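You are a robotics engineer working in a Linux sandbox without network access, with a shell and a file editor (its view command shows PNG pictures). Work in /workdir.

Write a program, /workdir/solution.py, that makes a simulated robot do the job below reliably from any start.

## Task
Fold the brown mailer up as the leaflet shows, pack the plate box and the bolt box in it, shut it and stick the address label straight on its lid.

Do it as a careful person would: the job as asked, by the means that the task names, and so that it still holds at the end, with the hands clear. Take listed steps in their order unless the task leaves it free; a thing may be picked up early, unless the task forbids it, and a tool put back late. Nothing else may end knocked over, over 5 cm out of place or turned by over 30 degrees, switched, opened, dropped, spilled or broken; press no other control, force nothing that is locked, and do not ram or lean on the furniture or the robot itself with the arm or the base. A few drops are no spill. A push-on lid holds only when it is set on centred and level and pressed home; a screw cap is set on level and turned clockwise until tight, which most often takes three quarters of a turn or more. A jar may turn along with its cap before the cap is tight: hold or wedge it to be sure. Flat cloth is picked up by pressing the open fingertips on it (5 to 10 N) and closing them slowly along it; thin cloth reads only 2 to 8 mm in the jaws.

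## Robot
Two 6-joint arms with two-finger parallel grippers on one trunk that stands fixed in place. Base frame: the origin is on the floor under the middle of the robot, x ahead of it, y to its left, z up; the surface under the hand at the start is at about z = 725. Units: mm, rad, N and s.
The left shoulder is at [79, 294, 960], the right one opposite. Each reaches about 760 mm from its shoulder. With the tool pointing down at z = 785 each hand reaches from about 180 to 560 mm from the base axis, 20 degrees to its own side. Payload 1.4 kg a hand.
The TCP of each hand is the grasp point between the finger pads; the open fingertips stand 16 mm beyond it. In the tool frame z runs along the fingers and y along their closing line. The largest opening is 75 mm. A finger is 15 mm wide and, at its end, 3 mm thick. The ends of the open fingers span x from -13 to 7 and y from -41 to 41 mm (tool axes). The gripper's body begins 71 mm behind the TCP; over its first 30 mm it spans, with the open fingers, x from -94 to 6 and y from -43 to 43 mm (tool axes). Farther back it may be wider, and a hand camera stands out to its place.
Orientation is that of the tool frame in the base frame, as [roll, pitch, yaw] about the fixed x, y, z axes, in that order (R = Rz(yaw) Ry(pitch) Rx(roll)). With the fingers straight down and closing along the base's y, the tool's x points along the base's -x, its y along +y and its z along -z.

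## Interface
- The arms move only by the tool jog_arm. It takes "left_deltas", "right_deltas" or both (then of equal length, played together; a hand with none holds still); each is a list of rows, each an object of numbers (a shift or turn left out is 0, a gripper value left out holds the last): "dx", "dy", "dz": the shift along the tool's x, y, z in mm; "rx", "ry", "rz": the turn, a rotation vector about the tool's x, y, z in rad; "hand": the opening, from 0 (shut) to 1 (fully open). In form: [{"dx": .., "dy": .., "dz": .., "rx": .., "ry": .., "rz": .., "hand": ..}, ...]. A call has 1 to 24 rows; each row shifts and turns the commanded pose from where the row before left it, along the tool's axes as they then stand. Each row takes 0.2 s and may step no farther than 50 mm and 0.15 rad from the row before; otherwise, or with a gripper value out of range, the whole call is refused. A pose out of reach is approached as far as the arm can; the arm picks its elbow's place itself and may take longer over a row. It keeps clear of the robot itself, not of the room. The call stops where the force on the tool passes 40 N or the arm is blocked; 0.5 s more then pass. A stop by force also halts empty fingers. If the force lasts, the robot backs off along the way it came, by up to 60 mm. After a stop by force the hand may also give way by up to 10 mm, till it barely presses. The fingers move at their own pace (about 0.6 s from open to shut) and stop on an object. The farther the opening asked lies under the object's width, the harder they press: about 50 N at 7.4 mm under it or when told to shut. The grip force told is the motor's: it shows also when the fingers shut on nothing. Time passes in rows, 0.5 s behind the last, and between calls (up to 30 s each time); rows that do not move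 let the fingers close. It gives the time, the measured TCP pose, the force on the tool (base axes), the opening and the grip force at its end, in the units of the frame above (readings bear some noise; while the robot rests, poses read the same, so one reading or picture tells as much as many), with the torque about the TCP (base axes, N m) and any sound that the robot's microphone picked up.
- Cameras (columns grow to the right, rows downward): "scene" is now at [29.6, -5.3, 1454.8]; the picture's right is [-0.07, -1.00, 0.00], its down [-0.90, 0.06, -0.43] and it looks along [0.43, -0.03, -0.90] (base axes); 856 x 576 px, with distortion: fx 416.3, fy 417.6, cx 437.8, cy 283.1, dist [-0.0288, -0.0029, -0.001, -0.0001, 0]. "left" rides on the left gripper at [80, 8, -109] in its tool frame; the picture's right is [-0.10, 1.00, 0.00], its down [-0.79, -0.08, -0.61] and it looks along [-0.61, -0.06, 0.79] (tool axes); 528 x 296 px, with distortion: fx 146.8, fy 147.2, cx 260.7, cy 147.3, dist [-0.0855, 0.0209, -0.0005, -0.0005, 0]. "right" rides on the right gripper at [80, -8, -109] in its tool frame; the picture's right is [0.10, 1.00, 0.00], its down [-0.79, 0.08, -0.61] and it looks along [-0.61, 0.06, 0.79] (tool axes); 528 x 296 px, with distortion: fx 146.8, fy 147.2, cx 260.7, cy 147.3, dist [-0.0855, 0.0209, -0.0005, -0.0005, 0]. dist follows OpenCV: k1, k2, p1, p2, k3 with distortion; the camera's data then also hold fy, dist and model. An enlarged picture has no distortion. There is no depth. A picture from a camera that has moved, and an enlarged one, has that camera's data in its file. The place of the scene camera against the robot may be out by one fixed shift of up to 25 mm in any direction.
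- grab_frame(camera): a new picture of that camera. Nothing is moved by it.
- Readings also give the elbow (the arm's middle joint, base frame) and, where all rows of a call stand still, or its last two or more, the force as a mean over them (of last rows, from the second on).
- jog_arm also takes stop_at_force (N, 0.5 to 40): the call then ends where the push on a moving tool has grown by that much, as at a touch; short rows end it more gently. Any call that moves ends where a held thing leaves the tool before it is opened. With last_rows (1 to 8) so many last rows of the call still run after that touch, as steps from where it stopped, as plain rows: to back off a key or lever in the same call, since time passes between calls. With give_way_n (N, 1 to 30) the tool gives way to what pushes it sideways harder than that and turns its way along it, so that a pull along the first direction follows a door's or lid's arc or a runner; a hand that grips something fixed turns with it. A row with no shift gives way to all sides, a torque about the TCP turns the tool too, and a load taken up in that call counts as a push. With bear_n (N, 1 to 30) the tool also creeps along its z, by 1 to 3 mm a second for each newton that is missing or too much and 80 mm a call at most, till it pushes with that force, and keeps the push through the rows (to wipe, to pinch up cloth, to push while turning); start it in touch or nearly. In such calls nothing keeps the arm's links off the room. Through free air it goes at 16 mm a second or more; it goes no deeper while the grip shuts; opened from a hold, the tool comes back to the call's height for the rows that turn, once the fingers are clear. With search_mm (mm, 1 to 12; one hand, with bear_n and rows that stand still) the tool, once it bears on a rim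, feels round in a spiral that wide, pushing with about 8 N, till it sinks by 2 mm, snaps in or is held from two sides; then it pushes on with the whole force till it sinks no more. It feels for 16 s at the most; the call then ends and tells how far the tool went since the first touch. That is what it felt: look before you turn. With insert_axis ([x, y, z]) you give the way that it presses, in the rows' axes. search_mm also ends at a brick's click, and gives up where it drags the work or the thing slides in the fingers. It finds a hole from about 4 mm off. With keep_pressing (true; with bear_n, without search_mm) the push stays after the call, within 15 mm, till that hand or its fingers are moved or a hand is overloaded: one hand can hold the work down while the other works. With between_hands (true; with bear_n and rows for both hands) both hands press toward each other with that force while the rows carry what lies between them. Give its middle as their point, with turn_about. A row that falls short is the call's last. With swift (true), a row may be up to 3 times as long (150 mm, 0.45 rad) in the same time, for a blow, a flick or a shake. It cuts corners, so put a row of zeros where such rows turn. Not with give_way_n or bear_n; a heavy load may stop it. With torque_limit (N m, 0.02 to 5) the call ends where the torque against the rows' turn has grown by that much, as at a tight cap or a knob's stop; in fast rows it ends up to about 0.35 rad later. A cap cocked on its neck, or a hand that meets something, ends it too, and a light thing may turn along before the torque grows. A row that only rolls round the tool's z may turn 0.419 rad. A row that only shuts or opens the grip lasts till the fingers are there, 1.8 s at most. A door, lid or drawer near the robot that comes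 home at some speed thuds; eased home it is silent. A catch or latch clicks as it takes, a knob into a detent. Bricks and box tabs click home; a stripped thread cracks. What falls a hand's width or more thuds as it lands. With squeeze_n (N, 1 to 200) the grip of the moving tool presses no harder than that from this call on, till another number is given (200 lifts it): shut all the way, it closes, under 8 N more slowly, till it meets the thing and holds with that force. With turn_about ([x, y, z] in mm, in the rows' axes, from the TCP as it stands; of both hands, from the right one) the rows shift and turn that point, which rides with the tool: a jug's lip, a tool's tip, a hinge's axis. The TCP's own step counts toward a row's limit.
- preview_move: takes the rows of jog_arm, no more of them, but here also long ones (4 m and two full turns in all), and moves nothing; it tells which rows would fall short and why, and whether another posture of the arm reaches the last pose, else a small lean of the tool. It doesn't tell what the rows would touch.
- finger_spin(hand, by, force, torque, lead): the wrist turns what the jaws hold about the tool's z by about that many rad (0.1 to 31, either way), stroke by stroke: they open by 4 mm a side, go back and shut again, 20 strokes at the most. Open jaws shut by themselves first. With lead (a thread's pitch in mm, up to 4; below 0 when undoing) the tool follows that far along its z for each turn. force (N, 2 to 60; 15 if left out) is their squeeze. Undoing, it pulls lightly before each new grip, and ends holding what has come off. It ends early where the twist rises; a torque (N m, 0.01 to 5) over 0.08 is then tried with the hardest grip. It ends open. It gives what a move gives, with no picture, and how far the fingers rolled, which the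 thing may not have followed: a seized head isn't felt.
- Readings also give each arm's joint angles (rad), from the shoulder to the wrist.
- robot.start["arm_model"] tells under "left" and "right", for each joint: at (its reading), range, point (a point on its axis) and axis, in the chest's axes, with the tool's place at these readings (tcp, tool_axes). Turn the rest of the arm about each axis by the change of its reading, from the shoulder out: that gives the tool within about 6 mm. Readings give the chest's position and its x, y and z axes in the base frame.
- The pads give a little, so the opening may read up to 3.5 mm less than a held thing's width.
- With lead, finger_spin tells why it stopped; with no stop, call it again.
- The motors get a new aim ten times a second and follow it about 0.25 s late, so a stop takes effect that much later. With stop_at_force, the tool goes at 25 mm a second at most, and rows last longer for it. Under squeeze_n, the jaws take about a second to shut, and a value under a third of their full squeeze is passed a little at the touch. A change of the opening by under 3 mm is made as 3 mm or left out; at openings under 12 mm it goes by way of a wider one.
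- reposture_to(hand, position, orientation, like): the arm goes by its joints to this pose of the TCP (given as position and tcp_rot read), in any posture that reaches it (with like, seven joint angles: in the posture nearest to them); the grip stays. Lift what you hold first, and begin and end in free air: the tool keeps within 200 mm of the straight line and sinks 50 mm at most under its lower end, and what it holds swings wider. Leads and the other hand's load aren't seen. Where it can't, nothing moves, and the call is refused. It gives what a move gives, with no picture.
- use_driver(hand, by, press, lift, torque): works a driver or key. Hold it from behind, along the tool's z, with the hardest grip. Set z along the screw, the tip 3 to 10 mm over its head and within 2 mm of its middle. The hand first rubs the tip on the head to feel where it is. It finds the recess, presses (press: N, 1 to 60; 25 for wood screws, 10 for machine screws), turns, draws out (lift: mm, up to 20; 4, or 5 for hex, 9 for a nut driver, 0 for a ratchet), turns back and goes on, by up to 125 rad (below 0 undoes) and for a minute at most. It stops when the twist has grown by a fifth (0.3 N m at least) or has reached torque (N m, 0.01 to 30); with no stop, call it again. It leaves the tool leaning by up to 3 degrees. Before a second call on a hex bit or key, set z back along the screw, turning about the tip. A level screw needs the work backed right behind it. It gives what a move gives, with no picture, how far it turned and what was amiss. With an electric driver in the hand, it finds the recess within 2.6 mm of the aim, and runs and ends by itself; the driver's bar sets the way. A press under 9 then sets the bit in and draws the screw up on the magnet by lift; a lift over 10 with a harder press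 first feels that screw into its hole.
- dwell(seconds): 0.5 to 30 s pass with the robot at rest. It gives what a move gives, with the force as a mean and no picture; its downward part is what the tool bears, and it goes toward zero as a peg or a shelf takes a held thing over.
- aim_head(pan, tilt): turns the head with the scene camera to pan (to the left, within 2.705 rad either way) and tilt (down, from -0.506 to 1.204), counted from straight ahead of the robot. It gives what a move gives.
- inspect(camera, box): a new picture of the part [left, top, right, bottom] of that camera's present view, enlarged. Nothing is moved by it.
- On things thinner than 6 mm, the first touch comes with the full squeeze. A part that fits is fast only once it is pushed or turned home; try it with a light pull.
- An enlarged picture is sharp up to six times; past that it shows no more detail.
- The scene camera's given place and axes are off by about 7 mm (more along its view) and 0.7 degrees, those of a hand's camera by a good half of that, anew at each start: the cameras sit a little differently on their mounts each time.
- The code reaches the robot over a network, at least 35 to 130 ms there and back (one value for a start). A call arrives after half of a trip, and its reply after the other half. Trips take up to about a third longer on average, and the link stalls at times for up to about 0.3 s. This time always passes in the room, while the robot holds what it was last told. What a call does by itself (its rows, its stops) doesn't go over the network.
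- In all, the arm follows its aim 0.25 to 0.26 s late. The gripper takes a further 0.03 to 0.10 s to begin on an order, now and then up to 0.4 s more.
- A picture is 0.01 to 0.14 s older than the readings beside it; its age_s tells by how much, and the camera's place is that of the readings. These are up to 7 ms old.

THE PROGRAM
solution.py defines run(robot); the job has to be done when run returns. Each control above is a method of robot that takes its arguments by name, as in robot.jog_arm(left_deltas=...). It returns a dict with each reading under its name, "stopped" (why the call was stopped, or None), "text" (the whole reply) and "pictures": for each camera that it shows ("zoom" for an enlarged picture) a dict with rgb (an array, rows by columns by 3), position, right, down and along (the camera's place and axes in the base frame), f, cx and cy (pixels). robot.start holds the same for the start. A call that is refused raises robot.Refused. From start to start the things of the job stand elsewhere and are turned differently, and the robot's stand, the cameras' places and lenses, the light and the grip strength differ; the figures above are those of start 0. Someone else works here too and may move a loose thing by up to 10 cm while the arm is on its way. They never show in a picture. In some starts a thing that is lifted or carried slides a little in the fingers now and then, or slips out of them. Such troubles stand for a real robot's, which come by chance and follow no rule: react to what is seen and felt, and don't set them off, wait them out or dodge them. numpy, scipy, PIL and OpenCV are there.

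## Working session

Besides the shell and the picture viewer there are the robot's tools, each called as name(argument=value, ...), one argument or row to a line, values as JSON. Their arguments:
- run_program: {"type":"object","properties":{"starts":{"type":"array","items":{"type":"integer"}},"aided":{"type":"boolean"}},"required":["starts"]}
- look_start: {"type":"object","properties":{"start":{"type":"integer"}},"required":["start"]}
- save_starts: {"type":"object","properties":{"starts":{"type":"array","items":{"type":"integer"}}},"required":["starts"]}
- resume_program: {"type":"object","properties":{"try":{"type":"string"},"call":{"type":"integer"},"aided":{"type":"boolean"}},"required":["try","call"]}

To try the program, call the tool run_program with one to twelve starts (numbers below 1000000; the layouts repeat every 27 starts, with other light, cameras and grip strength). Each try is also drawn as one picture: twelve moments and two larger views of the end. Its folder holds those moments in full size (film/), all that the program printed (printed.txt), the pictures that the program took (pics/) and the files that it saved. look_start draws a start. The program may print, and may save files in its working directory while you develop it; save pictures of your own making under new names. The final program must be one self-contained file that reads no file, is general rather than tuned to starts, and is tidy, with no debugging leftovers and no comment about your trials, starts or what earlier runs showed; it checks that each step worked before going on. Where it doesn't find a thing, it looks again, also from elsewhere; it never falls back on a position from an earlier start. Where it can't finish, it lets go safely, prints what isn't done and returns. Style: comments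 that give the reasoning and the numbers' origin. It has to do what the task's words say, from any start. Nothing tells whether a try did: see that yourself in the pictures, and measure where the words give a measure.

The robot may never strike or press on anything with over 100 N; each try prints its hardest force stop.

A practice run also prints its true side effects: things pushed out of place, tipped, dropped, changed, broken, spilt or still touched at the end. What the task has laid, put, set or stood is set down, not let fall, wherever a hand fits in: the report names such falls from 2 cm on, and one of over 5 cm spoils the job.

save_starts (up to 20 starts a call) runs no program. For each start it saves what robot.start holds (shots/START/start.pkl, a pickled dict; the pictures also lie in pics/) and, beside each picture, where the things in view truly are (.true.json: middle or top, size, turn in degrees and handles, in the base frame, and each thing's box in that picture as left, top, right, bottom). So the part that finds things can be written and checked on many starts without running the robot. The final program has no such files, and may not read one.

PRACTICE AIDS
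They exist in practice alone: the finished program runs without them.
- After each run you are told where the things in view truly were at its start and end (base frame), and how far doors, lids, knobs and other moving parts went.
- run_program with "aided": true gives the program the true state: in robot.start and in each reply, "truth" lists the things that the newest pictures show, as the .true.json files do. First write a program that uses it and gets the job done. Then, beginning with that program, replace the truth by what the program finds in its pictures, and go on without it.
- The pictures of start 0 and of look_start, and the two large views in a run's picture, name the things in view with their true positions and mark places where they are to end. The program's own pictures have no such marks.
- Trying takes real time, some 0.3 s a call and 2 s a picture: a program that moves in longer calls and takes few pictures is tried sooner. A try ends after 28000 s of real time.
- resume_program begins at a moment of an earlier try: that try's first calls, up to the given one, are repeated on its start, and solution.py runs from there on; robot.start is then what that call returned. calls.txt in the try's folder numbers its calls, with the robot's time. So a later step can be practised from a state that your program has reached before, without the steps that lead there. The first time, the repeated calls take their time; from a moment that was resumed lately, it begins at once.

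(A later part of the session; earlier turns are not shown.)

```bash
cd /workdir; cat src/e_things.py src/f_label.py src/g_moves.py
```

```text
# ---------------------------------------------------------------- seeing the boxes and the label

# Length, width and height (mm), measured off rectified pictures.
SIZES = {"plate box": (125, 46, 20), "bolt box": (95, 50, 19), "label": (90, 75, 0)}
# The label lies on top of its feeder: the feeder's size, and how far its middle is behind the label's.
FEEDER, FEEDER_BEHIND = (120, 118, 75), 46


class Block:
    """A cuboid: its middle, its axes and its size along them."""

    def __init__(self, centre, R, size):
        self.centre, self.R, self.size = np.asarray(centre, float), R, np.asarray(size, float)

    def __call__(self, *p):
        return self.centre + np.asarray(p[0] if len(p) == 1 else p, float) @ self.R.T

    @property
    def yaw(self):
        return np.degrees(np.arctan2(self.R[1, 0], self.R[0, 0]))

    def points(self, pitch=10):
        grid = np.meshgrid(*[np.linspace(-a / 2, a / 2, int(a / pitch) + 2) for a in self.size])
        return self(np.stack(grid, -1).reshape(-1, 3))

    def rim(self, view):
        """Points on the outline as the view shows it: places, pixels, outward normals, the edges' numbers."""
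        eye, rows = (view.eye - self.centre) @ self.R, []
        for number, (a, signs) in enumerate(itertools.product(range(3), itertools.product((-1, 1), repeat=2))):
            middle = np.insert(signs, a, 0) * self.size / 2
            facing = np.delete(np.insert(signs, a, 0) * (eye - middle) > 0, a)
            if facing[0] != facing[1]:
                way = np.eye(3)[a]
                rows += [(*(middle + t * way), *way, number) for t in np.arange(3 - self.size[a] / 2, self.size[a] / 2 - 2, 3)]
        rows = np.array(rows)
        rows = rows[view.shows(self(rows[:, :3]))]
        points = self(rows[:, :3])
        pixels = view.project(points)
        normals = unit(view.project(points + rows[:, 3:6] @ self.R.T) - pixels + 1e-9)[:, ::-1] * (1, -1)
        normals *= np.sign(((pixels - view.project(self.centre)) * normals).sum(1, keepdims=True))
        return points, pixels, normals, rows[:, 6].astype(int)


def tint(view, name):
    """A picture in which the named thing is about 1 higher than table and card."""
    r, g, b = np.moveaxis(view.rgb, -1, 0)
    if name == "label":
        return np.log(view.rgb.min(-1) + 20) / 0.5
    return (2 * g - r - b if name == "plate box" else b - r) / (r + g + b + 30) / 0.17


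def fit_block(view, name, block, slack, reaches=(12, 8, 5, 3, 2, 2)):
    """Fits a block to the thing's outline. `slack` says how far it may shift (mm) along and turn (degrees)
    about its own axes, `reaches` how far edges are sought (mm). Returns the block, the share of the shown
    outline that was found, and the share of the whole outline that is."""
    # Blur makes a bright outline look wider; that is the seventh unknown, in pixels.
    image, prior, moved = tint(view, name), np.r_[slack, 0.7] + 1e-4, np.zeros(7)
    for reach in reaches:
        points, pixels, normals, _ = block.rim(view)
        if len(points) < 12:
            return block, 0.0, 0.0
        slope = view.gradient(points, normals)
        scale = np.linalg.norm(slope, axis=1)
        reach = int(max(reach * np.median(scale), 3))
        offset, height = peaks(-view.profiles(image, pixels, normals, reach) / 0.12, reach)
        noise = np.hypot(0.4, 0.5 * scale)
        rows = np.c_[slope @ block.R, np.radians(np.cross(points - block.centre, slope) @ block.R), 0 * scale + 1] / noise[:, None]
        errors, step = (offset - moved[6]) / noise, np.zeros(7)
        for spread in np.linspace(reach / np.median(noise) / 2, 1.5, 5):
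            weight = 0.25 * (height > 1) / (1 + ((errors - rows @ step) / spread) ** 2) ** 2
            step = np.linalg.solve((rows.T * weight) @ rows + np.diag(prior ** -2.0), (rows.T * weight) @ errors - moved / prior ** 2)
        moved += step
        block = Block(block(step[:3]), block.R @ turn(np.radians(step[3:6])), block.size)
    found = (height > 1) & (np.abs(errors) < 3)
    return block, found.mean(), found.sum() * 3 / (2 * block.size.sum())


def locate_thing(view, name, floor, size=None):
    """Searches the view for the named thing, lying level on the height `floor`. Gives None if it does not show."""
    size = vec(*(size or SIZES[name]))
    chart = Map(view, floor + size[2] * 0.6, 2.5)
    image = view.sample(tint(view, name), view.project(chart.points))
    if not chart.seen.any():
        return None
    level = np.median(image[chart.seen]) + (0.6 if name == "label" else 0.3)
    mask = cv2.morphologyEx(((image > level) & chart.seen).astype(np.uint8), cv2.MORPH_CLOSE, np.ones((3, 3)))
    best = 0.45, None
    for outline in cv2.findContours(mask, cv2.RETR_EXTERNAL, cv2.CHAIN_APPROX_NONE)[0]:
        (column, row), sides, angle = cv2.minAreaRect(outline)
        if not 0.3 < np.prod(sides) * chart.cell ** 2 / np.prod(size[:2]) < 2.5:
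            continue
        centre = vec(*(Map.LOW + chart.cell * vec(row, column)), floor + size[2] / 2)
        for spin in (0, 90, -12, 12):
            guess = Block(centre, yawed(spin - angle + 90 * (sides[0] > sides[1])), size)
            block, matched, whole = fit_block(view, name, guess, (20, 20, 0, 0, 0, 20), (20, 14, 8, 5, 3, 2, 2))
            if name == "label":
                block = upright_label(view, block)
            if block is not None and matched > 0.7 and whole > best[0]:
                best = whole, block
    return best[1]


def upright_label(view, block):
    """Turns the block so that its y runs from the barcode to the address; None if it has no barcode."""
    bands = block(np.array([[(x, y, 0) for x in range(-28, 29, 2) for y in ys] for ys in ((-22, -18, -14), (14, 18, 22), (-35, -34, -33))]))
    low, high, margin = view.sample(view.light, view.project(bands)).mean(1)
    # The barcode is half black, the band opposite to it nearly blank.
    if abs(high - low) < 0.15 or min(low, high) > margin - 0.15:
        return None
    return Block(block.centre, block.R @ yawed(180 * (high < low)), block.size)


def locate_edge(view, z):
    """The x of the table's near edge: there the picture darkens towards the robot over most of its width."""
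    x, y = np.meshgrid(np.arange(120, 380, 3.0), np.arange(-450, 600, 10.0), indexing="ij")
    light = view.sample(view.light, view.project(np.stack([x, y, 0 * x + z], -1)))
    # Other such lines belong to the floor and the robot's stand, which are much darker than the table.
    score = (np.clip(light[4:] - light[:-4], 0, 0.3) * (light[4:] > np.median(light[-10:], 0) - 0.5)).mean(1)
    return x[score.argmax() + 2, 0]


def locate_leaflet(view, z):
    """Points on a fence round the leaflet. It is brighter than the table, and between table and card in hue."""
    chart = Map(view, z, 5)
    plain = chart.middle & (chart.warm < np.percentile(chart.warm[chart.middle], 35) + 0.03)
    warm, white = [image - np.median(image[plain]) for image in (chart.warm, chart.rgb.min(-1))]
    mask = ((warm > 0.012) & (warm < 0.07) & (white > 0) & chart.seen & (chart.points[..., 0] > 550)).astype(np.uint8)
    mask = cv2.morphologyEx(cv2.morphologyEx(mask, cv2.MORPH_CLOSE, np.ones((3, 3))), cv2.MORPH_OPEN, np.ones((3, 3)))
    outlines = [o for o in cv2.findContours(mask, cv2.RETR_EXTERNAL, cv2.CHAIN_APPROX_NONE)[0] if cv2.contourArea(o) > 300]
    cells = np.vstack([np.zeros((0, 2), int)] + [o[::2, 0] for o in outlines])
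    return np.vstack([chart.points[cells[:, 1], cells[:, 0]] + height * UP for height in (0, 40, 80)])


# ---------------------------------------------------------------- holding the label

# Where the leaflet shows the label's middle: on the shut lid, clear of the print by its hinge (mailer frame).
LABEL_SPOT = vec(4, -9, 64)
# The label stands 25 mm over its feeder's edge, and the fingers take about half of that.
OVERHANG, BITE = 25, 13
# The fingers' slope as they lay the label down; at this the scene camera still sees its face.
SLOPE = 28
# The label lets go of its feeder once it is bent back by this much; at half of it the feeder is dragged along.
PEEL = 69


class LabelGrip:
    """A pinch on a corner of the label's overhang; from a corner it peels easily, from the middle it lifts
    the feeder. All aims are in the frame of the label lying flat."""

    def __init__(self, corner, lean, flip):
        self.corner, self.lean, self.flip = corner, lean, flip
        self.hinge = Hinge(vec(32 * corner, OVERHANG - SIZES["label"][1] / 2, 0), vec(0, -1, 0))
        self.work = {"right": [aim.moved(LABEL_SPOT) for aim in self.laying()[::2]]}

    def finger(self, point, angle, opening):
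        """The tip of the finger on the glued side at `point`."""
        R = self.hinge.astride(angle, vec(-1, 0, 0), self.lean) @ yawed(self.flip)
        return Aim(point, R, opening, at=TIP - vec(0, np.sign(R[:, 1] @ self.hinge.normal(angle)) * opening / 2, 0))

    def pinching(self, angle, opening=0):
        return self.finger(self.hinge.at(angle, OVERHANG - BITE), angle, opening)

    def hooking(self, angle=PEEL):
        """The lower finger meets the label's edge and carries it up round the feeder's edge, with the
        upper one opened just enough to pass over the feeder."""
        hinge, opening = self.hinge, min((BITE * sin(angle) + 18) / cos(angle), OPEN)
        arc = [hinge.at(a, OVERHANG - 1) - BITE * hinge.along(angle) for a in np.linspace(0, angle, 5)]
        before = arc[0] - 8 * hinge.normal(angle)
        return [self.finger(point, angle, opening) for point in (before + 25 * hinge.along(angle), before, *arc)]

    def peeling(self, angle=PEEL):
        return [self.pinching(angle).moved(vec(0, back, up)) for back, up in ((3, 8), (28, 45), (28, 75))]

    def held(self):
        """The label in the tool's frame: it stands out flat between the fingers."""
        aim = self.pinching(0)
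        return Block(-aim.tcp @ aim.R, aim.R.T, SIZES["label"])

    def laying(self):
        """The far edge comes down first, then the label is rolled down towards the fingers."""
        span = SIZES["label"][1] - OVERHANG
        arc = [self.pinching(SLOPE).moved(span * vec(0, 1 - cos(a), sin(a))) for a in np.linspace(SLOPE, 0, 4)]
        return [arc[0].moved(15 * UP), *arc, arc[-1].moved(vec(0, -25, 0)), arc[-1].moved(vec(0, -45, 30))]


# ---------------------------------------------------------------- the folds, as aims in the mailer's frame
#
# A crease keeps about 0.58 of the angle that it is held at for some seconds, so all flaps are overfolded.
# The long creases yield at about 0.33 N m, the wings' at 0.15 and the ears' at 0.05; the forces follow
# from that. Each class has `work`, the aims by hand that decide where the mailer may lie for it.

AWAY = vec(0, 1, 0)


def mirrored(hand, x, y, z, azimuth, tilt, camera, opening=0, force=0):
    """An aim that is given for the left hand, or its mirror image for the right one."""
    if hand == "right":
        x, azimuth, camera = -x, 180 - azimuth, 180 - camera
    return Aim((x, y, z), pointing(azimuth, tilt, camera), opening, -force * UP)


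class Pry:
    """Raises a flat flap: one fingertip stands just inside its crease, the other squeezes its cut edge, and
    the hand rolls about the first. The slight roll at the start sets the outer fingertip on the table."""

    def __init__(self, hand, hinge, length, side, lean):
        self.hand, self.hinge, self.length, self.wide = hand, hinge, length, min(length + 18, OPEN)
        self.R = hinge.astride(90 - 2.3, side, lean)
        self.inside = max(9, 66 - length)
        self.stand = Aim(hinge.at(0, -self.inside, -CARD / 2), self.R, self.wide, at=self.inner(self.wide))
        self.work = {hand: [Aim(self.stand.point, hinge.astride(88 + roll, side, lean), self.wide, -21 * UP, self.stand.at)
                            for roll in (0, 15, 30, 44, 50)]}

    def inner(self, opening):
        return fingertip(self.R, -self.hinge.flat, opening)


class FrontFold:
    """One finger goes under the pried front wall and pushes it over; the other stays ahead of the wall."""

    def __init__(self, hand, first=0, over=142):
        self.hand, side, hinge = hand, vec(-SIDE[hand], 0, 0), crease("front", {}, x=SIDE[hand] * 70)

        def finger(point, attack, force=None):
            R = hinge.astride(attack, side, 38)
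            return Aim(point, R, 40, force, fingertip(R, hinge.flat, 40))
        # At about 140 degrees the ears meet the side flaps.
        self.arc = [finger(hinge.at(a, np.interp(a, (20, 60), (52, 45)), np.interp(a, (20, 60), (12, 2.5))), np.interp(a, (50, 130), (60, 90)),
                           np.interp(a, (25, 50), (2, 6)) * hinge.normal(a)) for a in np.linspace(max(first, 32), over, 16)]
        self.entry = [finger(hinge.at(0, r, -z), 60) for r, z in ((76, 50), (76, 36), (72, 8), (52, 8))]
        if first > 32:
            self.entry = [self.arc[0].moved(out * hinge.along(first) - 10 * hinge.normal(first)) for out in (55, 0)]
        self.out = [finger(hinge.at(a, r, 6), 75) for a, r in ((120, 45), (100, 45), (78, 45), (80, 100))]
        self.work = {hand: self.entry + self.arc[1::2], OTHER[hand]: [mirrored(OTHER[hand], -35, 25, CARD, 120, 12, -90, 62, 22)]}
        self.shapes = [{"front": a} for a in (90, 120, over)]


class BackFold:
    """A pried wing, lightly pinched, is the handle by which lid and back wall are swung over."""

    def __init__(self, hand, angles, over=142):
        self.hand, self.over, self.flat = hand, over, angles["back"] < 15
        self.pry = Pry(hand, crease(f"{hand} wing", {}, y=202), 54.5, AWAY, 42)
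        self.entry = [self.grip(0, 0, 50, 76, 30), self.grip(0, 0, 50, 68, 4), self.grip(0, 0, 50, 24, 4)]
        self.pinch = [self.grip(0, 0, opening, 24, 5 + (opening == 0)) for opening in (40, 30, 20, 10, 7, 0)]
        start = 3 if self.flat else min(angles["back"], 62)
        self.first, self.second = self.arc(start, start + 17, 84), self.arc(46, 84, over)
        if not self.flat:
            # After a fold that fell short the wing stands free in the air.
            spot = crease(f"{hand} wing", angles, y=192).at(angles[f"{hand} wing"], 24)
            self.pinch = [Aim(spot, self.first[0].R, opening) for opening in (50, 20, 0)]
            self.entry = [self.pinch[0].moved(-back * self.first[0].R[:, 2]) for back in (65, 0)]
        # The other hand must be able to stand on the base, and then on its side flap.
        self.work = {hand: self.entry + self.first[::3] + self.second[::-3],
                     OTHER[hand]: [mirrored(OTHER[hand], *stand, 62, 26) for stand in ((0, -25, CARD, 90, 12, -90), (-148, -19, CARD, 0, 24, 0))]}

    def grip(self, angle, force=0.0, opening=0, radius=22, under=None):
        # The wing bends and turns in the pinch on the way, which keeps the wrist within its range.
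        lean, bend = np.interp(angle, (0, 20, 85, 125), (26, 20, -25, -42)), np.interp(angle, (0, 70, 142), (27, 24, -12))
        wall, wing = crease("back", {}), crease(f"{self.hand} wing", {"back": angle}, y=192)
        R = wing.astride(bend, wall.along(angle), lean)
        point = wing.at(bend, radius, 2) if under is None else wing.at(0, radius, -under)
        return Aim(point, R, opening, force * wall.normal(angle), fingertip(R, -wing.normal(bend), opening))

    def arc(self, start, loaded, end):
        return [self.grip(a, np.interp(a, (start, loaded), (0.3, 2.6))) for a in np.linspace(start, end, int((end - start) / 8) + 1)]


class SideRoll:
    """One finger lifts the pried side and bends its inner wall over; then the other finger backs the outer
    wall, and the hand shuts on both. Last, the palm presses the tabs into their slots."""

    def __init__(self, hand, first=0, bent=0):
        """`first` and `bent` are the angles that outer and inner wall have kept from an earlier go."""
        self.hand, self.root = hand, crease(f"{hand} outer", {}, y=29)
        self.entry = [self.finger(self.root.at(0, r, -z), 48, 0) for r, z in ((150, 40), (141, 6), (120, 6))]
        self.lift = [self.pushing(up, max(np.interp(up, (0, 25), (24, 40)), bent + 4), 50, 1.8, OPEN if first > 15 else np.interp(up, (35, 75), (0, OPEN)), 51, np.interp(up, (0, 35), (12, 1)))
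                     for up in np.linspace(max(first, 4), 84, 12)]
        self.bend = [self.pushing(87, over, attack, 3, OPEN, lean=lean) for over, attack, lean in ((46, 52, 33), (58, 57, 38), (70, 62, 43), (82, 66, 48)) if over > bent + 4]
        self.close = [self.closing(over) for over in (88, 100, 110, 120, 130, 142, 155, 168) if over > min(bent, 115)]
        if bent > 80:
            # A push on so bent an inner wall would bend it on, not raise the outer one.
            R = self.root.astride(62, AWAY, 48)
            self.lift = [Aim(self.root.at(up, 48, 2), R, OPEN, 3.5 * self.root.normal(up), fingertip(R, self.root.flat)) for up in np.linspace(min(first, 80), 88, 8)]
        if first > 15:
            self.entry = [self.lift[0].moved(15 * self.root.flat - back * self.lift[0].R[:, 2]) for back in (50, 0)]
        shut = Aim(self.root.at(90, 17, -3.2), self.close[-1].R, 0, at=self.close[-1].at * (1, 0, 1))
        self.palm = shut.tcp + shut.R @ PALM
        rolled = [Aim(self.palm, self.attitude(roll), 20, -24 * UP, PALM) for roll in (0, 22)]
        self.work = {hand: self.entry + (self.lift + self.bend + self.close)[::2] + rolled}
        self.stand = {OTHER[hand]: [mirrored(OTHER[hand], -59, -25, CARD, 90, 12, -90, 62, 22)]}
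        # The back ear lies under the lid's wing, which leaves the hand about one way to fold it.
        self.ear = {hand: [mirrored(hand, -149, 68, 25, 0, 52, -84), mirrored(hand, -64, 48, 25, 49, 52, -35)]}

    def attitude(self, roll):
        return self.root.astride(90 + roll, AWAY, 48)

    def shape(self, up, over):
        """The side's creases with its outer wall at `up` and its inner wall bent by `over` against that."""
        top = np.interp(over, (0, 40, 125, 180), (0, 10, 10, 60))
        return {f"{self.hand} outer": up, f"{self.hand} top": top, f"{self.hand} inner": over - top}

    def finger(self, point, attack, opening, force=None, lean=30):
        R = self.root.astride(attack, AWAY, lean)
        return Aim(point, R, opening, force, fingertip(R, self.root.normal(attack), opening))

    def on_wall(self, up, over, radius, behind=1.0):
        return outside(self.shape(up, over), f"{self.hand} inner", SIDE[self.hand] * (177.4 + radius), 29, behind)

    def pushing(self, up, over, attack, force, opening, radius=50, behind=1.0, lean=30):
        point, normal = self.on_wall(up, over, radius, behind)
        return self.finger(point, attack, opening, force * normal, lean)

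    def closing(self, over):
        """The outer fingertip on the outer wall, with the inner one where it bends the inner wall to `over`."""
        attack, point = np.interp(over, (90, 135, 160), (66, 84, 90)), self.on_wall(88, over, np.interp(over, (85, 140), (51, 43)))[0]
        opening = ((self.root.at(88, 42, CARD / 2) - point) @ self.root.flat) / sin(attack) - 1
        inner = self.finger(point, attack, opening, lean=48)
        at = fingertip(inner.R, self.root.flat, opening)
        return Aim(inner.tcp + inner.R @ at, inner.R, opening, np.interp(over, (110, 170), (-4, 0)) * UP, at)


def front_grip():
    """The right hand's pinch on the front wall. It leans far outwards, clear of lid and wings."""
    hinge = crease("front", {}, x=45)
    return Aim(hinge.at(90, 36), hinge.astride(90, vec(-1, 0, 0), 42), 24)


class WingFold:
    """The wing is pinched and turned about its crease; a push would fold the lid as well."""

    def __init__(self, hand, angles, over=146):
        self.hand, self.over, self.first = hand, over, angles[f"{hand} wing"]
        self.hinge = crease(f"{hand} wing", angles, y=205)
        self.work = {hand: [self.grip(self.first, 40, 55), self.grip(88, 36, 55)] + [self.grip(a) for a in np.linspace(self.first, over, 6)]}

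    def grip(self, angle, opening=0, back=0):
        R = self.hinge.astride(angle, -UP, 45) @ yawed(180)
        return Aim(self.hinge.at(angle, 35) - back * R[:, 2], R, opening)


class TuckFold:
    """The tuck's crease is as stiff as the lid's, so a push would fold the lid instead. The left hand
    pinches the tuck and turns it, while it leans on the lid the other way; then it sets the lid upright."""

    def __init__(self, angles, over=122, back=-45):
        self.angles, lid, first = angles, angles["lid"], angles["tuck"]
        self.entry = [self.grip(lid, first, 0, 50, 78), self.grip(lid, first, 0, 50)]
        self.arc = [self.grip(np.interp(a, (first, over), (lid, back)), a, np.interp(a, (first, first + 40), (0, 5))) for a in np.linspace(first, over, 14)]
        self.forward = [self.grip(a, over + back - a, force) for a, force in zip(np.linspace(back, 6, 6), (4, 2, 0, -1, -2, -2))]
        self.out = [self.grip(-2, 70)] + [self.grip(-2, 70, 0, 50)] * 3 + [self.grip(-2, 70, 0, 50, 78)]
        self.work = {"left": self.entry + self.arc[1::3] + self.forward[1::2] + self.out[-1:]}

    def grip(self, lid, tuck, force=0.0, opening=0, radius=24):
        hinge = crease("tuck", {**self.angles, "lid": lid}, x=-10)
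        aim = Aim(hinge.at(tuck, radius), hinge.astride(tuck, vec(1, 0, 0), 40), opening)
        # Equal and opposite moments at both creases are one force through the lid's middle.
        middle = hinge.at(0, -59)
        return Aim(middle, aim.R, opening, -force * hinge.raised, (middle - aim.tcp) @ aim.R)


class LidFold:
    """One fingertip of the left hand bends the tuck under and the other comes behind the lid. So held, the lid
    is carried down till the tuck is behind the front wall. Then the hand rolls onto the finger on the lid,
    which lets the tuck out, and presses. Only the tuck's spring against the front wall keeps the lid shut,
    so the tuck is bent little farther than the 102 degrees that it takes to pass that wall."""

    BENT, ROLL, RADIUS, SIDEWAYS = 118, 30, 36, vec(1, 0, 0)

    def __init__(self, angles):
        self.angles, lid, first = angles, angles["lid"], min(angles["tuck"], 100)
        self.entry = self.bending(lid, first, 20, 0, 30)
        self.bend = [self.bending(np.interp(a, (first, self.BENT), (lid, 8)), a, np.interp(a, (100, self.BENT), (20, 0)), np.interp(a, (first, first + 25), (1, 5)))
                     for a in np.linspace(first, self.BENT, 9)]
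        self.carry = [self.carrying(a) for a in np.linspace(10, 72, 15)]
        self.roll = [self.pressing(72, aslant, opening) for aslant, opening in ((33, 42), (39, 46), (48, 52), (60, 58), (72, 62))]
        self.press = [self.pressing(a, a, 62) for a in (76, 81, 86, 90)]
        self.work = {"left": [self.entry] + self.bend[::4] + self.carry[::4] + self.roll[::2] + self.press[-1:]}

    def fold(self, lid):
        return crease("tuck", {**self.angles, "lid": lid}, x=5)

    def bending(self, lid, tuck, gap, force, behind=CARD / 2):
        hinge, aslant = self.fold(lid), np.interp(tuck, (70, self.BENT - 10), (5, self.ROLL))
        point, R = hinge.at(tuck, self.RADIUS, behind), hinge.astride(-aslant, self.SIDEWAYS, 45)
        opening = min(((point - hinge.point) @ hinge.raised + CARD / 2 + gap) / cos(aslant) - 2, OPEN)
        return Aim(point, R, opening, force * unit(hinge.at(0, -118) - point), fingertip(R, hinge.raised, opening))

    def carrying(self, lid):
        # Bearing down shuts the lid, which takes 3.6 N there, and keeps the box from sliding.
        down = np.interp(lid, (20, 60), (6.5, 4.2))
        return self.bending(lid, self.BENT, 0, 0).moved(0, force=-down * UP - max(3.6 - down * sin(lid), 0) / cos(lid) * AWAY)

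    def pressing(self, lid, aslant, opening, force=5.5):
        hinge = self.fold(lid)
        R = hinge.astride(-aslant, self.SIDEWAYS, 45)
        return Aim(hinge.at(0, -self.RADIUS, CARD / 2), R, opening, -force * UP, fingertip(R, -hinge.normal(-aslant), opening))


def box_grip(name, lean, end, along):
    """A grip across the box, in its own axes, with the fingertips 5 mm above its underside."""
    R = yawed(end) @ axes(vec(sin(lean), 0, -cos(lean)), vec(1, 0, 0))
    return Aim((along, 0, 5 - SIZES[name][2] / 2), R, SIZES[name][1] + 22, at=fingertip(R, UP) * (1, 0, 1))


def lowering(name):
    """The box's places on its way into the mailer. The fingers are too thick to stand between a box and a
    wall, so the first box goes to the back wall tilted."""
    x, tilt, ys = {"plate box": (-12, 22, (0, 8, 16, 31, 31)), "bolt box": (15, 0, (-14, -22, -23, -18, -18))}[name]
    floor = CARD + SIZES[name][1] / 2 * sin(tilt) + SIZES[name][2] / 2 * cos(tilt)
    return [Block((x, y, floor + up), turn(vec(np.radians(tilt), 0, 0)), SIZES[name]) for y, up in zip(ys, (80, 40, 20, 3, -1.5))]
```

```bash
cd /workdir; cat src/m_job.py
```

```text
# ---------------------------------------------------------------- the job

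# Where fingertips may stand on the card: x from, to, y from, to.
BASE = (-100, 100, -58, 58)
FLAPS = {"left": (-168, -110, -58, 58), "right": (110, 168, -58, 58)}


def stack(aims):
    return np.array([a.tcp for a in aims]), np.array([a.R for a in aims])


def together(*works):
    return {hand: sum((work.get(hand, []) for work in works), []) for hand in HANDS if any(hand in work for work in works)}


def apart(a, b):
    """How far two frames differ (mm), with a degree as the 2 mm that it makes at the box's corners."""
    return np.linalg.norm(a.origin - b.origin) + 2 * abs(wrap(a.yaw - b.yaw))


def sweep(name, low, high, step=20):
    return [{name: angle} for angle in np.arange(low, high + 1, step)]


class Job:
    def __init__(self, robot):
        self.robot, self.rig = robot, Rig(robot)
        self.table, self.edge = 725.0, 0.0
        self.mailer, self.angles = None, dict.fromkeys(CREASES, np.float64(0))
        self.blocks, self.things = {}, {}
        self.holding, self.pried, self.locked, self.packed, self.peels = None, set(), set(), set(), []
        self.scene, self.scene_error = robot.start["pictures"]["scene"], (np.eye(3), np.zeros(3))

    # ------------------------------------------------------------ looking

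    def view(self, camera, points=None, hidden_by=None):
        """A new picture; with `points` an enlarged one of the part that shows them."""
        rig = self.rig
        error = self.scene_error if camera == "scene" else rig.camera_error(camera, rig.read(camera))
        balls = [rig.balls(h, rig.here(h)) for h in HANDS]
        balls = np.vstack([b[0] for b in balls]), np.concatenate([b[1] for b in balls])
        if points is None:
            picture = self.robot.grab_frame(camera=camera)["pictures"][camera]
            self.scene = picture if camera == "scene" else self.scene
        else:
            whole = View(self.scene, balls, error)
            pixels = whole.project(points)
            low, high = np.maximum(pixels.min(0) - 20, 0), np.minimum(pixels.max(0) + 20, whole.size - 1)
            picture = self.robot.inspect(camera=camera, box=[int(v) for v in (*low, *high)])["pictures"]["zoom"]
        return View(picture, balls, error, hidden_by)

    def search(self, view):
        """Searches the whole view for the mailer. Gives its place and the share of its outline that shows
        there. A shut box looks the same either way round, so it is sought within 60 degrees of its last turn."""
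        yaws = range(-180, 180, 4) if self.mailer is None else self.mailer.yaw + np.arange(-60, 61, 4)
        card = Card(locate_card(view, self.angles, self.table, yaws), self.angles)
        card, found, _ = fit_card([view], card, {"place": (15, 4), "camera": (3, 0.3)}, (8, 6, 4, 3, 3))
        self.note(f"search {share(found):.2f} {card.frame.origin} {card.frame.yaw:.0f}")
        return card.frame, share(found)

    def find_mailer(self):
        """Searches with the hands out of the way, and with the head turned otherwise if that is not enough."""
        for pan, tilt in ((0.08, 1.05), (0.08, 0.9), (-0.3, 1.05), (0.45, 1.05)):
            self.robot.aim_head(pan=pan, tilt=tilt)
            frame, matched = self.search(self.view("scene"))
            if matched > 0.5:
                self.mailer = frame
                return
        raise GiveUp("the mailer is not to be seen")

    def approach(self, hand, aim):
        """Takes the hand to an aim in the mailer's frame. A mailer that no hand holds may be moved meanwhile."""
        self.travel(hand, aim.placed(self.mailer))
        if self.holding or self.dry:
            return
        view = self.view("scene")
        here = share(fit_card([view], Card(self.mailer, self.angles), {"place": (1.5, 0.5)}, (3, 3))[1])
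        self.note(f"approach {here:.2f}")
        if here < 0.6:
            frame, there = self.search(view)
            if there > here + 0.15 and apart(frame, self.mailer) > 8:
                self.mailer = frame
                raise Blocked("the mailer has been moved")

    def look(self, *doubts, place=(6, 2)):
        """Measures the mailer anew. Each doubt is a list of shapes that some creases may have by now;
        `place` says how far (mm, degrees) it may have moved. Gives the share of its outline that was found."""
        region = self.mailer(np.vstack([card_points({**self.angles, **shape}) for shapes in ([{}], *doubts) for shape in shapes]))
        view = self.view("scene", np.vstack([region + 20 * way for way in np.r_[np.eye(3), -np.eye(3)][[0, 1, 3, 4]]]))
        slack = {"place": place, "camera": (0.7, 0.1), **{name: 2.5 for name in CREASES if name not in locked_shape(self.locked)}}
        card, found, _ = fit_card([view], Card(self.mailer, self.angles), slack, (40, 30, 20, 12, 8, 5, 4, 4))
        for shapes in doubts:
            card = likeliest(view, card, shapes)
        if doubts:
            card, found, _ = fit_card([view], card, {**slack, "place": (3, 1)}, (8, 5, 4, 4))
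        self.note(f"look share {share(found):.2f} moved {self.mailer.local(card.frame.origin)[:2]} {card.frame.yaw - self.mailer.yaw:.1f}")
        self.shown(view, card, doubts)
        self.mailer, self.angles = card.frame, {**card.angles, **locked_shape(self.locked)}
        return share(found)

    def shown(self, view, card, doubts):
        pass

    def viewpoints(self, hand, count, seed):
        """Poses over the blank whose pictures show much of its outline, with the wrist as varied as can be."""
        random, tree, outline = np.random.default_rng(seed), self.obstacles(), self.mailer(card_points({}))
        options = []
        while len(options) < 150:
            R = pointing(random.uniform(-180, 180), random.uniform(0, 55), random.uniform(-180, 180))
            aim = Aim(self.mailer(random.uniform(-200, 200), random.uniform(-130, 250), random.uniform(60, 140)), R, 0)
            # The hand's camera sits 80 mm out and 109 mm back, and looks 38 degrees across the fingers.
            sight = unit(outline - aim.tcp - R @ vec(80, 0, -109)) @ R
            shown = (np.abs(sight @ vec(0.79, 0, 0.61)) < 0.85 * (sight @ vec(-0.61, 0, 0.79))) & (sight[:, 0] > -0.85)
            if shown.mean() > 0.55 and self.reach(hand, [aim]) > 0.2 and self.clearance(hand, [aim], tree)[0] > 50:
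                options.append(aim)
        joints = self.rig.arms[hand].solve(*stack(options))[0]
        chosen = [int(np.argmax([a.point[2] - 200 * a.R[2, 2] for a in options]))]
        while len(chosen) < count:
            chosen.append(np.linalg.norm(joints[:, None] - joints[chosen], axis=2).min(1).argmax())
        return [options[chosen[0]]] + [options[i] for i in sorted(chosen[1:], key=lambda i: joints[i, 5])]

    def calibrate(self, seed):
        """Lets each hand look at the flat blank and touch it. Tells whether the blank lay still meanwhile."""
        calibration, first = Calibration(self.rig, self.mailer), self.mailer
        for hand in HANDS:
            count = 0
            for aim in self.viewpoints(hand, 8, seed):
                self.travel(hand, aim)
                self.rig.wait(0.5)
                view = self.view(hand)
                _, found, covariance = fit_card([view], Card(self.mailer, {}), {"camera": (15, 5)}, (25, 25, 16, 12, 8, 5, 4, 3, 3))
                if share(found) > 0.65:
                    misses = calibration.add_view(hand, view, covariance[-6:, -6:])
                    self.mailer, count = calibration.frame(), count + 1
            if count < 5:
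                return False
            # Pictures leave some doubt how far the camera is behind the fingertips; a touch settles it.
            options = [Aim(p, pointing(0, 0, 180), 0) for p in self.mailer(card_points({}, ("base", "front", "back", "lid")))
                       if abs(self.mailer.local(p)[0]) < 80 and -100 < self.mailer.local(p)[1] < 220]
            spot = max(options, key=lambda a: self.reach(hand, [a])).moved(CARD / 2 * UP)
            self.travel(hand, spot.moved(25 * UP))
            self.rig.touch(hand, spot)
            misses = calibration.add_touch(hand)
            self.mailer = calibration.frame()
            self.let_go(hand)
            self.park()
        if apart(self.search(self.view("scene"))[0], first) > 5:
            return False
        view = self.view("scene", self.mailer(card_points({})))
        found = fit_card([view], Card(self.mailer, {}), {"camera": (15, 1)}, (40, 30, 16, 12, 8, 5, 4, 3, 3))[1]
        self.scene_error = view.error()
        self.note(f"calibrated misses {misses * 10} scene {share(found):.2f} {view.eye - view.told[0]} {calibration.found * 10}")
        return True

    # ------------------------------------------------------------ getting about

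    def obstacles(self, card=True):
        clouds = list(self.things.values()) + ([self.mailer(card_points(self.angles))] if card and self.mailer is not None else [])
        return cKDTree(np.vstack(clouds + [np.zeros(3)]))

    def clearance(self, hand, aims, tree, table=True):
        """For each aim the arm's least distance from things, table, robot and other arm."""
        opening = self.rig.opening(hand) if aims[-1].opening is None else aims[-1].opening
        centres, radii = balls = arm_balls(self.rig.arms[hand], *stack(aims), opening)
        free = np.minimum(tree.query(centres)[0] - 3, centres[..., 2] - self.table + 20 * (not table)) - radii
        return np.minimum(free.min(-1), gap(balls, self.rig.balls(OTHER[hand])) - 15)

    def reach(self, hand, aims):
        return self.rig.margin(hand, *stack(aims)).min()

    def room(self, hand, aims, names):
        """How much room (mm) aims in the mailer's frame leave to things and to the named panels.
        The distance from the arm's limits counts too, with 100 mm for a radian."""
        arm, aims = self.rig.arms[hand], [a.placed(self.mailer) for a in aims]
        tree = cKDTree(np.vstack([self.mailer(card_points(self.angles, names)), *self.things.values()]))
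        commands = map(np.array, zip(*[arm.command(a) for a in aims]))
        balls = [arm_balls(arm, a.tcp, a.R, a.opening) for a in aims]
        free = min((tree.query(centres)[0] - radii).min() for centres, radii in balls)
        return min(free, 100 * self.reach(hand, aims), 100 * self.rig.margin(hand, *commands).min())

    def home(self, hand, aside=400):
        return Aim(vec(300, -SIDE[hand] * aside, self.table + 230), pointing(0, 10, 180), self.rig.aims[hand].opening)

    def park(self):
        """Takes the hands that hold nothing to the sides, where they hide nothing."""
        for hand in HANDS:
            if hand != self.holding:
                self.travel(hand, self.home(hand))

    def travel(self, hand, goal):
        """Takes a hand that is clear of everything to `goal`. Where something is in the way, three
        waypoints (near the start, halfway, near the goal) are shifted at random till it is passed."""
        rig, random = self.rig, np.random.default_rng(0)
        if np.linalg.norm(goal.point - rig.aims[hand].point) < 1 and np.allclose(goal.R, rig.aims[hand].R):
            return
        tree = self.obstacles()
        start = Aim(rig.aims[hand].point, rig.aims[hand].R, goal.opening, at=rig.aims[hand].at)
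        need = min(20, self.clearance(hand, [start, goal], tree).min() - 1)
        margin = min(0.06, self.reach(hand, [start, goal]) - 0.01)
        direct = rig.glide(hand, start, goal)
        anchors = start, direct[(len(direct) - 1) // 2], goal

        def rate(shifts):
            stops = [start] + [a.moved(shift) for a, shift in zip(anchors, shifts) if shift.any()] + [goal]
            path = [a for one, two in zip(stops, stops[1:]) for a in rig.glide(hand, one, two)]
            lack = np.maximum(need - self.clearance(hand, path, tree), 0) + 300 * np.maximum(margin - rig.margin(hand, *stack(path)), 0)
            return lack.sum() + 3 * lack.max() + 0.01 * np.abs(shifts).sum(), lack.max(), shifts, path
        best = rate(np.zeros((3, 3)))
        for attempt in range(400):
            if best[1] < 0.5 + attempt / 100:
                break
            change = random.normal((0, 0, 0.5), 1, (3, 3)) * random.choice((10, 30, 60)) * (random.random((3, 1)) < 0.6)
            best = min(best, rate(best[2] * (random.random() > 0.1) + change), key=lambda option: option[0])
        self.note(f"travel {hand} attempt {attempt} lack {best[1]:.0f} need {need:.0f}")
        rig.go({hand: best[3]}, step=45, swing=0.145)
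        if hand in rig.adrift:
            rig.reset(hand)
            rig.go({hand: goal})

    def note(self, *text):
        pass
```

```bash
cd /workdir; cat src/n_place.py
```

```text
    # ------------------------------------------------------------ holding the card down

    def holder(self, hand, panel, cost, work=(), shapes=()):
        """The best way for `hand` to stand with both fingertips on the rectangle `panel` (mailer frame), and
        its score. It keeps clear of the other hand's aims `work` and of the card as it is and in all `shapes`.
        `cost` rates a spot in mm."""
        rig, (x0, x1, y0, y1), z = self.rig, panel, CARD
        options = []
        for stance, tilt, azimuth in itertools.product((62,), (0, 12, 24, 36), range(0, 360, 30)):
            for camera in (azimuth, azimuth + 180) if tilt else (azimuth,):
                R = pointing(azimuth, tilt, camera)
                dx, dy = np.abs(R[:2, 1]) * stance / 2 + 8
                if x1 - x0 > 2 * dx and y1 - y0 > 2 * dy:
                    options += [Aim((x, y, z), R, stance) for x in np.arange(x0 + dx, x1 - dx, 15)
                                for y in np.linspace(y0 + dy, y1 - dy, 5)]
        price = np.array([0.1 * cost(*a.point[:2]) + 0.35 * np.degrees(np.arccos(-a.R[2, 2])) for a in options])
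        tcp, R = stack(options)
        margin = np.minimum(rig.margin(hand, self.mailer(tcp), self.mailer.R @ R), (self.mailer(tcp)[:, 0] - self.edge - 25) / 100)
        other, work = rig.arms[OTHER[hand]], [a.placed(self.mailer) for a in work] + [rig.aims[OTHER[hand]]]
        poses = [pose for a in work for pose in ((a.tcp, a.R), other.true(*other.command(a)))]
        balls = arm_balls(other, *map(np.array, zip(*poses)), max(a.opening or 0 for a in work))
        worker = cKDTree(balls[0].reshape(-1, 3)), np.tile(balls[1], len(poses))
        cards = np.vstack([card_points({**self.angles, **shape}) for shape in ({}, *shapes)])
        tree = cKDTree(np.vstack([self.mailer(cards[cards[:, 2] > z + 7]), *self.things.values()]))
        best = -1e9, None, 0, 0
        for i in sorted(np.flatnonzero(margin > 0.15), key=lambda i: price[i]):
            if 30 - price[i] < best[0]:
                break
            aim = options[i].placed(self.mailer)
            centres, radii = rig.balls(hand, aim, aim.opening)
            pressed = rig.arms[hand].command(aim.moved(0, force=-26 * UP))
            if rig.margin(hand, *pressed) < 0.08:
                continue
            distance, nearest = worker[0].query([centres, arm_balls(rig.arms[hand], *pressed, aim.opening)[0]], 12)
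            between = ((distance - worker[1][nearest]).min((0, 2)) - radii).min() - 3
            free = (tree.query([centres, centres + 25 * UP])[0] - radii).min() - 5
            score = min(between, 40) / 2 + 5 * min(between - 10, 0) + min(free, 20) / 2 + 5 * min(free - 7, 0) - price[i]
            if score > best[0]:
                best = score, options[i], free, between
        if best[1]:
            self.note(f"holder {hand} free {best[2]:.0f} apart {best[3]:.0f} at {best[1].point} z {best[1].R[:, 2] * 10} x {best[1].R[:, 0] * 10}")
        return best[:2]

    def hold(self, hand, *wishes, force=26):
        """Holds the card down; the wishes are those of `holder`."""
        stand = self.holder(hand, *wishes)[1]
        if stand is None:
            raise Blocked("no place to hold the card down")
        self.approach(hand, stand.moved(25 * UP))
        self.rig.press(hand, stand.placed(self.mailer), force)
        self.holding = hand

    def let_go(self, hand, rise=30):
        aim, self.holding = self.rig.aims[hand], None if self.holding == hand else self.holding
        self.rig.go({hand: [aim.moved(0), aim.moved(rise * UP)]}, step=15)

    # ------------------------------------------------------------ placing the mailer

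    def space(self, frames):
        """How far (mm) the card would be from other things, and its base from the table's edge, at each frame."""
        outline = card_points(self.angles)[::5, None]
        distance = self.obstacles(card=False).query(frames(outline), distance_upper_bound=60)[0].min(0)
        corners = frames(np.array(list(itertools.product(BASE[:2], BASE[2:], [0])))[:, None])
        return np.minimum(np.minimum(distance, 60), corners[..., 0].min(0) - self.edge + 15)

    def rate(self, frames, work):
        """The room (mm; 100 for a radian from the arms' limits) that `work` would have with the mailer at each frame."""
        rig, card, room = self.rig, cKDTree(card_points(self.angles)), self.space(frames) + 5
        # To brush a box that is yet to be packed does no harm, so the boxes count as 6 mm lower.
        things = cKDTree(np.vstack([cloud - 6 * UP * ("box" in name) for name, cloud in self.things.items()]))
        for hand in HANDS:
            arm = rig.arms[hand]
            if hand not in work and not self.locked:
                # It will have to hold the base down, which it can to 620 mm from its first joint.
                room = np.minimum(room, (620 - np.linalg.norm((frames(50 * SIDE[hand], 0, 0) - arm.foot)[:, :2], axis=1)) / 2)
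            for step in work.get(hand, ()):
                live = np.flatnonzero(room > -15)
                aim = step.placed(frames[live])
                centres, radii = arm_balls(arm, aim.tcp, aim.R, step.opening)
                rooms = [room[live], 100 * rig.margin(hand, aim.tcp, aim.R), 100 * rig.margin(hand, *arm.command(aim)) + 4,
                         (things.query(centres, distance_upper_bound=80)[0] - radii).min(1),
                         (card.query(frames[live].local(np.swapaxes(centres[:, -LINKS:], 0, 1)), distance_upper_bound=80)[0].T - radii[-LINKS:]).min(1) + 10]
                if step.tcp[2] < 25 and step.force[2] < -5:
                    rooms.append(aim.tcp[:, 0] - self.edge - 25)
                room[live] = np.min(rooms, 0)
        return room

    def worth(self, frames, work):
        """The room for `work`, where more than 20 mm add little and less than 10 count threefold."""
        return np.interp(self.rate(frames, work), (-100, 10, 20, 35), (-320, 10, 20, 26))

    def best_place(self, work):
        """The best frame for `work` that is not needlessly far away: its score, its worth and the frame."""
        def rated(*axes):
            x, y, yaw = np.reshape(np.meshgrid(*axes, indexing="ij"), (3, -1))
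            places = Frame(np.c_[x, y, 0 * x + self.table], yaw)
            way = 0.03 * np.linalg.norm(places.origin - self.mailer.origin, axis=1) + 0.08 * np.abs(wrap(yaw - self.mailer.yaw))
            return places, self.worth(places, together(work, self.handle())), way
        grid = range(340, 520, 15), range(-180, 290, 20), range(-130, -45, 8)
        places, worth, way = rated(*grid)
        # Places that are cut off by other things are a last resort.
        free = self.space(places) > 6
        regions = ndimage.label(free.reshape([*map(len, grid)]), np.ones((3, 3, 3)))[0].ravel()
        detour = 25 * (regions != regions[np.where(free, way, np.inf).argmin()])
        best = (worth - way - detour).argmax()
        steps = np.linspace(-1, 1, 7)
        places, worth, way = rated(places.origin[best, 0] + 15 * steps, places.origin[best, 1] + 20 * steps, places.yaw[best] + 8 * steps)
        return (worth - way).max() - detour[best], worth[(worth - way).argmax()], places[(worth - way).argmax()]

    def arrange(self, *works):
        """Moves the mailer, if need be, to where one of the `works` has room, and gives that work's number."""
        goal = None
        self.sight([name for name in SIZES if name in self.things])
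        for count in range(7):
            here = np.array([self.worth(self.mailer[None], work)[0] for work in works])
            if here.max() < 14 and goal is None:
                _, best, goal = max(map(self.best_place, works[:6]), key=lambda option: option[0])
            if goal is None or here.max() > min(best - 4, 14) - 2 * count:
                break
            self.note(f"arrange from {self.mailer.origin[:2]} {self.mailer.yaw:.0f} worth {here} to {goal.origin[:2]} {goal.yaw:.0f} worth {best:.0f}")
            try:
                (self.drag if self.handle() else self.slide)(self.route(goal))
            except Blocked as reason:
                self.note(f"BLOCKED arrange: {reason}")
                self.recover()
            self.review(place=(10, 4))
        self.note(f"arranged {self.mailer.origin[:2]} {self.mailer.yaw:.0f} worth {here}")
        if here.max() < -15:
            raise Blocked("there is no room")
        return int(here.argmax())

    def handle(self):
        """The pinch on a wall by which the box can be dragged, as work; none if it has to be slid."""
        if self.holding and self.rig.aims[self.holding].opening < 10:
            return {self.holding: [self.rig.aims[self.holding].placed(self.mailer.inverse())]}
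        return {"right": [front_grip()]} if len(self.locked) == 2 and self.bent("lid") < 45 else {}

    def bent(self, *creases):
        return sum(self.angles.get(name, 0.0) for name in creases)

    def route(self, goal):
        """Frames that lead the mailer to `goal` past the other things. It may turn either way round."""
        start, best = self.mailer, (np.inf,)
        shifts = np.array(list(itertools.product(range(-120, 121, 15), range(-120, 121, 15), [0])), float)
        links = (np.linalg.norm(shifts[:, None] - shifts, axis=-1) / 10) ** 2
        spin = wrap(goal.yaw - start.yaw)
        for angle in [spin] + [spin - 360 * np.sign(spin)] * int(abs(spin) > 90):
            parts = np.linspace(0, 1, int(max(abs(angle) / 10, np.linalg.norm(goal.origin - start.origin) / 25)) + 3)
            stations = [Frame(start.origin + (goal.origin - start.origin) * t + shifts, np.full(len(shifts), start.yaw + angle * t)) for t in parts]
            costs = [np.maximum(20 - self.space(f), 0) ** 2 + np.maximum(f.origin[:, 0] - 530, 0) ** 2 / 10 + 4 for f in stations]
            costs[0] = costs[-1] = np.where(shifts.any(1), np.inf, 0)
            chain, cost = cheapest_chain(costs, links)
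            best = min(best, (cost, [f[i] for f, i in zip(stations, chain)]), key=lambda b: b[0])
        self.note(f"route cost {best[0]:.0f} space {min(self.space(f[None])[0] for f in best[1]):.0f}")
        return best[1]

    def footholds(self, hand, stroke):
        """The best ways for a shut fingertip to stand on level card while the mailer goes through the frames
        `stroke`. For each its room (mm), its spot in the mailer's frame, and its aims as one array."""
        rig, poses, spots = self.rig, panel_poses(self.angles), []
        for name, (R, t) in poses.items():
            low, high = SAMPLES[name].min(0) + 22, SAMPLES[name].max(0) - 22
            if abs(R[2, 2]) > cos(4) and (low < high)[:2].all() and "wing" not in name:
                spots += [R @ vec(x, y, 0) + t + CARD / 2 * UP for x in (low[0], high[0]) for y in (low[1], high[1])]
        cards, things, options = card_points(self.angles), self.obstacles(card=False), []
        ways = [(0, 0), (90, 0), (0, 15), (0, 30)] + [(SIDE[hand] * a, t) for a in (45, 90) for t in (15, 30)]
        # Hands on spots close together have to lean apart.
        for spot, choice in itertools.product(spots, (ways, ways[-1:])):
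            raised, best = cKDTree(np.vstack([cards[cards[:, 2] > spot[2] + 7], 999 * UP])), (-np.inf,)
            for (azimuth, tilt), camera in itertools.product(choice, (0, 180)):
                R = pointing(azimuth, tilt, azimuth + camera)
                aim = Aim(stroke(spot), np.tile(R, (len(stroke.yaw), 1, 1)), 0)
                room = min(100 * rig.margin(hand, aim.tcp, aim.R).min(), aim.point[:, 0].min() - self.edge - 15, 25)
                if room - tilt / 6 > max(best[0], 0):
                    pulling = rig.arms[hand].command(aim.moved(0, force=7 * unit(np.gradient(aim.point, axis=0)) - 13 * UP))
                    centres, radii = rig.balls(hand, aim, 0)
                    free = np.minimum(things.query(centres)[0], raised.query(stroke.local(np.swapaxes(centres, 0, 1)))[0].T)
                    room = min(room, (free - radii).min(), 100 * rig.margin(hand, *pulling).min())
                    best = max(best, (room - tilt / 6, spot, aim), key=lambda b: b[0])
            options += [best] * int(best[0] > 2)
        return options

    def slide(self, frames):
        """Draws the mailer along `frames`, or the first of them, by a fingertip of each hand. One hand could
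        not turn it, since the card rubs on the table as far out as its panels reach."""
        rig, pair = self.rig, None
        self.release()
        self.park()
        for count in (12, 8, 5, 3, 2):
            stroke = Frame([f.origin for f in frames[:count]], [f.yaw for f in frames[:count]])
            worth = lambda left, right: min(left[0], right[0], 15) + min(np.linalg.norm(left[1] - right[1]), 280) / 8
            pairs = sorted(itertools.product(*[self.footholds(h, stroke) for h in HANDS]), key=lambda p: -worth(*p))
            between = lambda left, right: gap(rig.balls("left", left[2], 0), rig.balls("right", right[2], 0)).min()
            pair = next((p for p in pairs[:400] if worth(*p) > 24 and between(*p) > 45), None)
            if pair:
                break
        else:
            raise Blocked("the mailer is out of reach")
        self.note(f"slide {len(stroke.yaw)} of {len(frames)} worth {worth(*pair):.0f}", *[f"{p[0]:.0f} {p[1][:2]} {p[2].R[0, :, 2] * 10}" for p in pair])
        ways = {hand: [Aim(point, aim.R[0], 0) for point in aim.point] for hand, (_, _, aim) in zip(HANDS, pair)}
        self.travel("left", ways["left"][0].moved(25 * UP))
        self.approach("right", ways["right"][0].moved(25 * UP).placed(self.mailer.inverse()))
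        try:
            self.draw(ways, 13)
        finally:
            self.mailer = min(frames[:count], key=lambda f: sum(np.linalg.norm(f(p[1]) - rig.tip(h)) for h, p in zip(HANDS, pair)))
        self.park()

    def draw(self, ways, force=11):
        """Stands each hand of {hand: aims} on its first aim, and draws what lies under it along the others."""
        rig = self.rig
        for hand, way in ways.items():
            rig.press(hand, way[0], force)
        # The friction on the table, about 0.35, bends the soft arms back by 6 mm a newton. It is fed forward,
        # and what they still lag adds to the pull, up to what the fingertips' own friction can give.
        def pull(hand, way):
            wanted = 0.35 * force * way / (np.linalg.norm(way) + 2) + bias[hand]
            return wanted * min(0.62 * force / (np.linalg.norm(wanted) + 1e-9), 1)
        bias, last = {hand: np.zeros(3) for hand in ways}, len(ways["left"]) - 1
        lag = lambda hand, k: (ways[hand][k].point - rig.tip(hand, ways[hand][k].at)) * (1 - UP)
        for k in [*range(1, last)] + [last] * 8:
            ahead = {hand: lag(hand, k) for hand in ways}
            if k == last and max(map(np.linalg.norm, ahead.values())) < 3:
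                break
            rig.go({hand: ways[hand][k].moved(0, force=pull(hand, way) - force * UP) for hand, way in ahead.items()}, step=12)
            for hand in ways:
                bias[hand] = 0.9 * bias[hand] + 0.15 * lag(hand, k) * (not self.dry)
        self.note("slid", *[f"miss {lag(h, -1)} bias {bias[h]}" for h in ways])
        # Bent arms would shoot the load on as they lift.
        rest = {hand: rig.here(hand, way[0].at).moved(0, 0) for hand, way in ways.items()}
        rig.go({hand: [aim.moved(0, force=-force * UP), aim, aim.moved(30 * UP)] for hand, aim in rest.items()}, step=15)

    def drag(self, frames):
        """Moves the box along `frames` by the wall that a hand holds."""
        self.park()
        self.hold_front()
        rig, hand = self.rig, self.holding
        held = rig.aims[hand]
        grip = rig.here(hand, held.at).moved(0, held.opening, -3 * UP).placed(self.mailer.inverse())
        rig.go({hand: [grip.placed(frame) for frame in frames]}, step=15, swing=0.06)
        rig.go({hand: rig.aims[hand].moved(0, force=held.force)}, step=8)
        self.mailer = frames[-1]

    # ------------------------------------------------------------ folding

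    def play(self, hand, aims, **options):
        """Plays aims given in the mailer's frame. A hand that holds the card down leans against their push."""
        paths = {hand: [a.placed(self.mailer) for a in aims]}
        if self.holding == OTHER[hand]:
            stand = self.rig.aims[self.holding]
            paths[self.holding] = [stand.moved(0, force=stand.force * UP - 0.7 * a.force * (1 - UP))
                                   for a in paths[hand]]
        self.rig.go(paths, **options)
```

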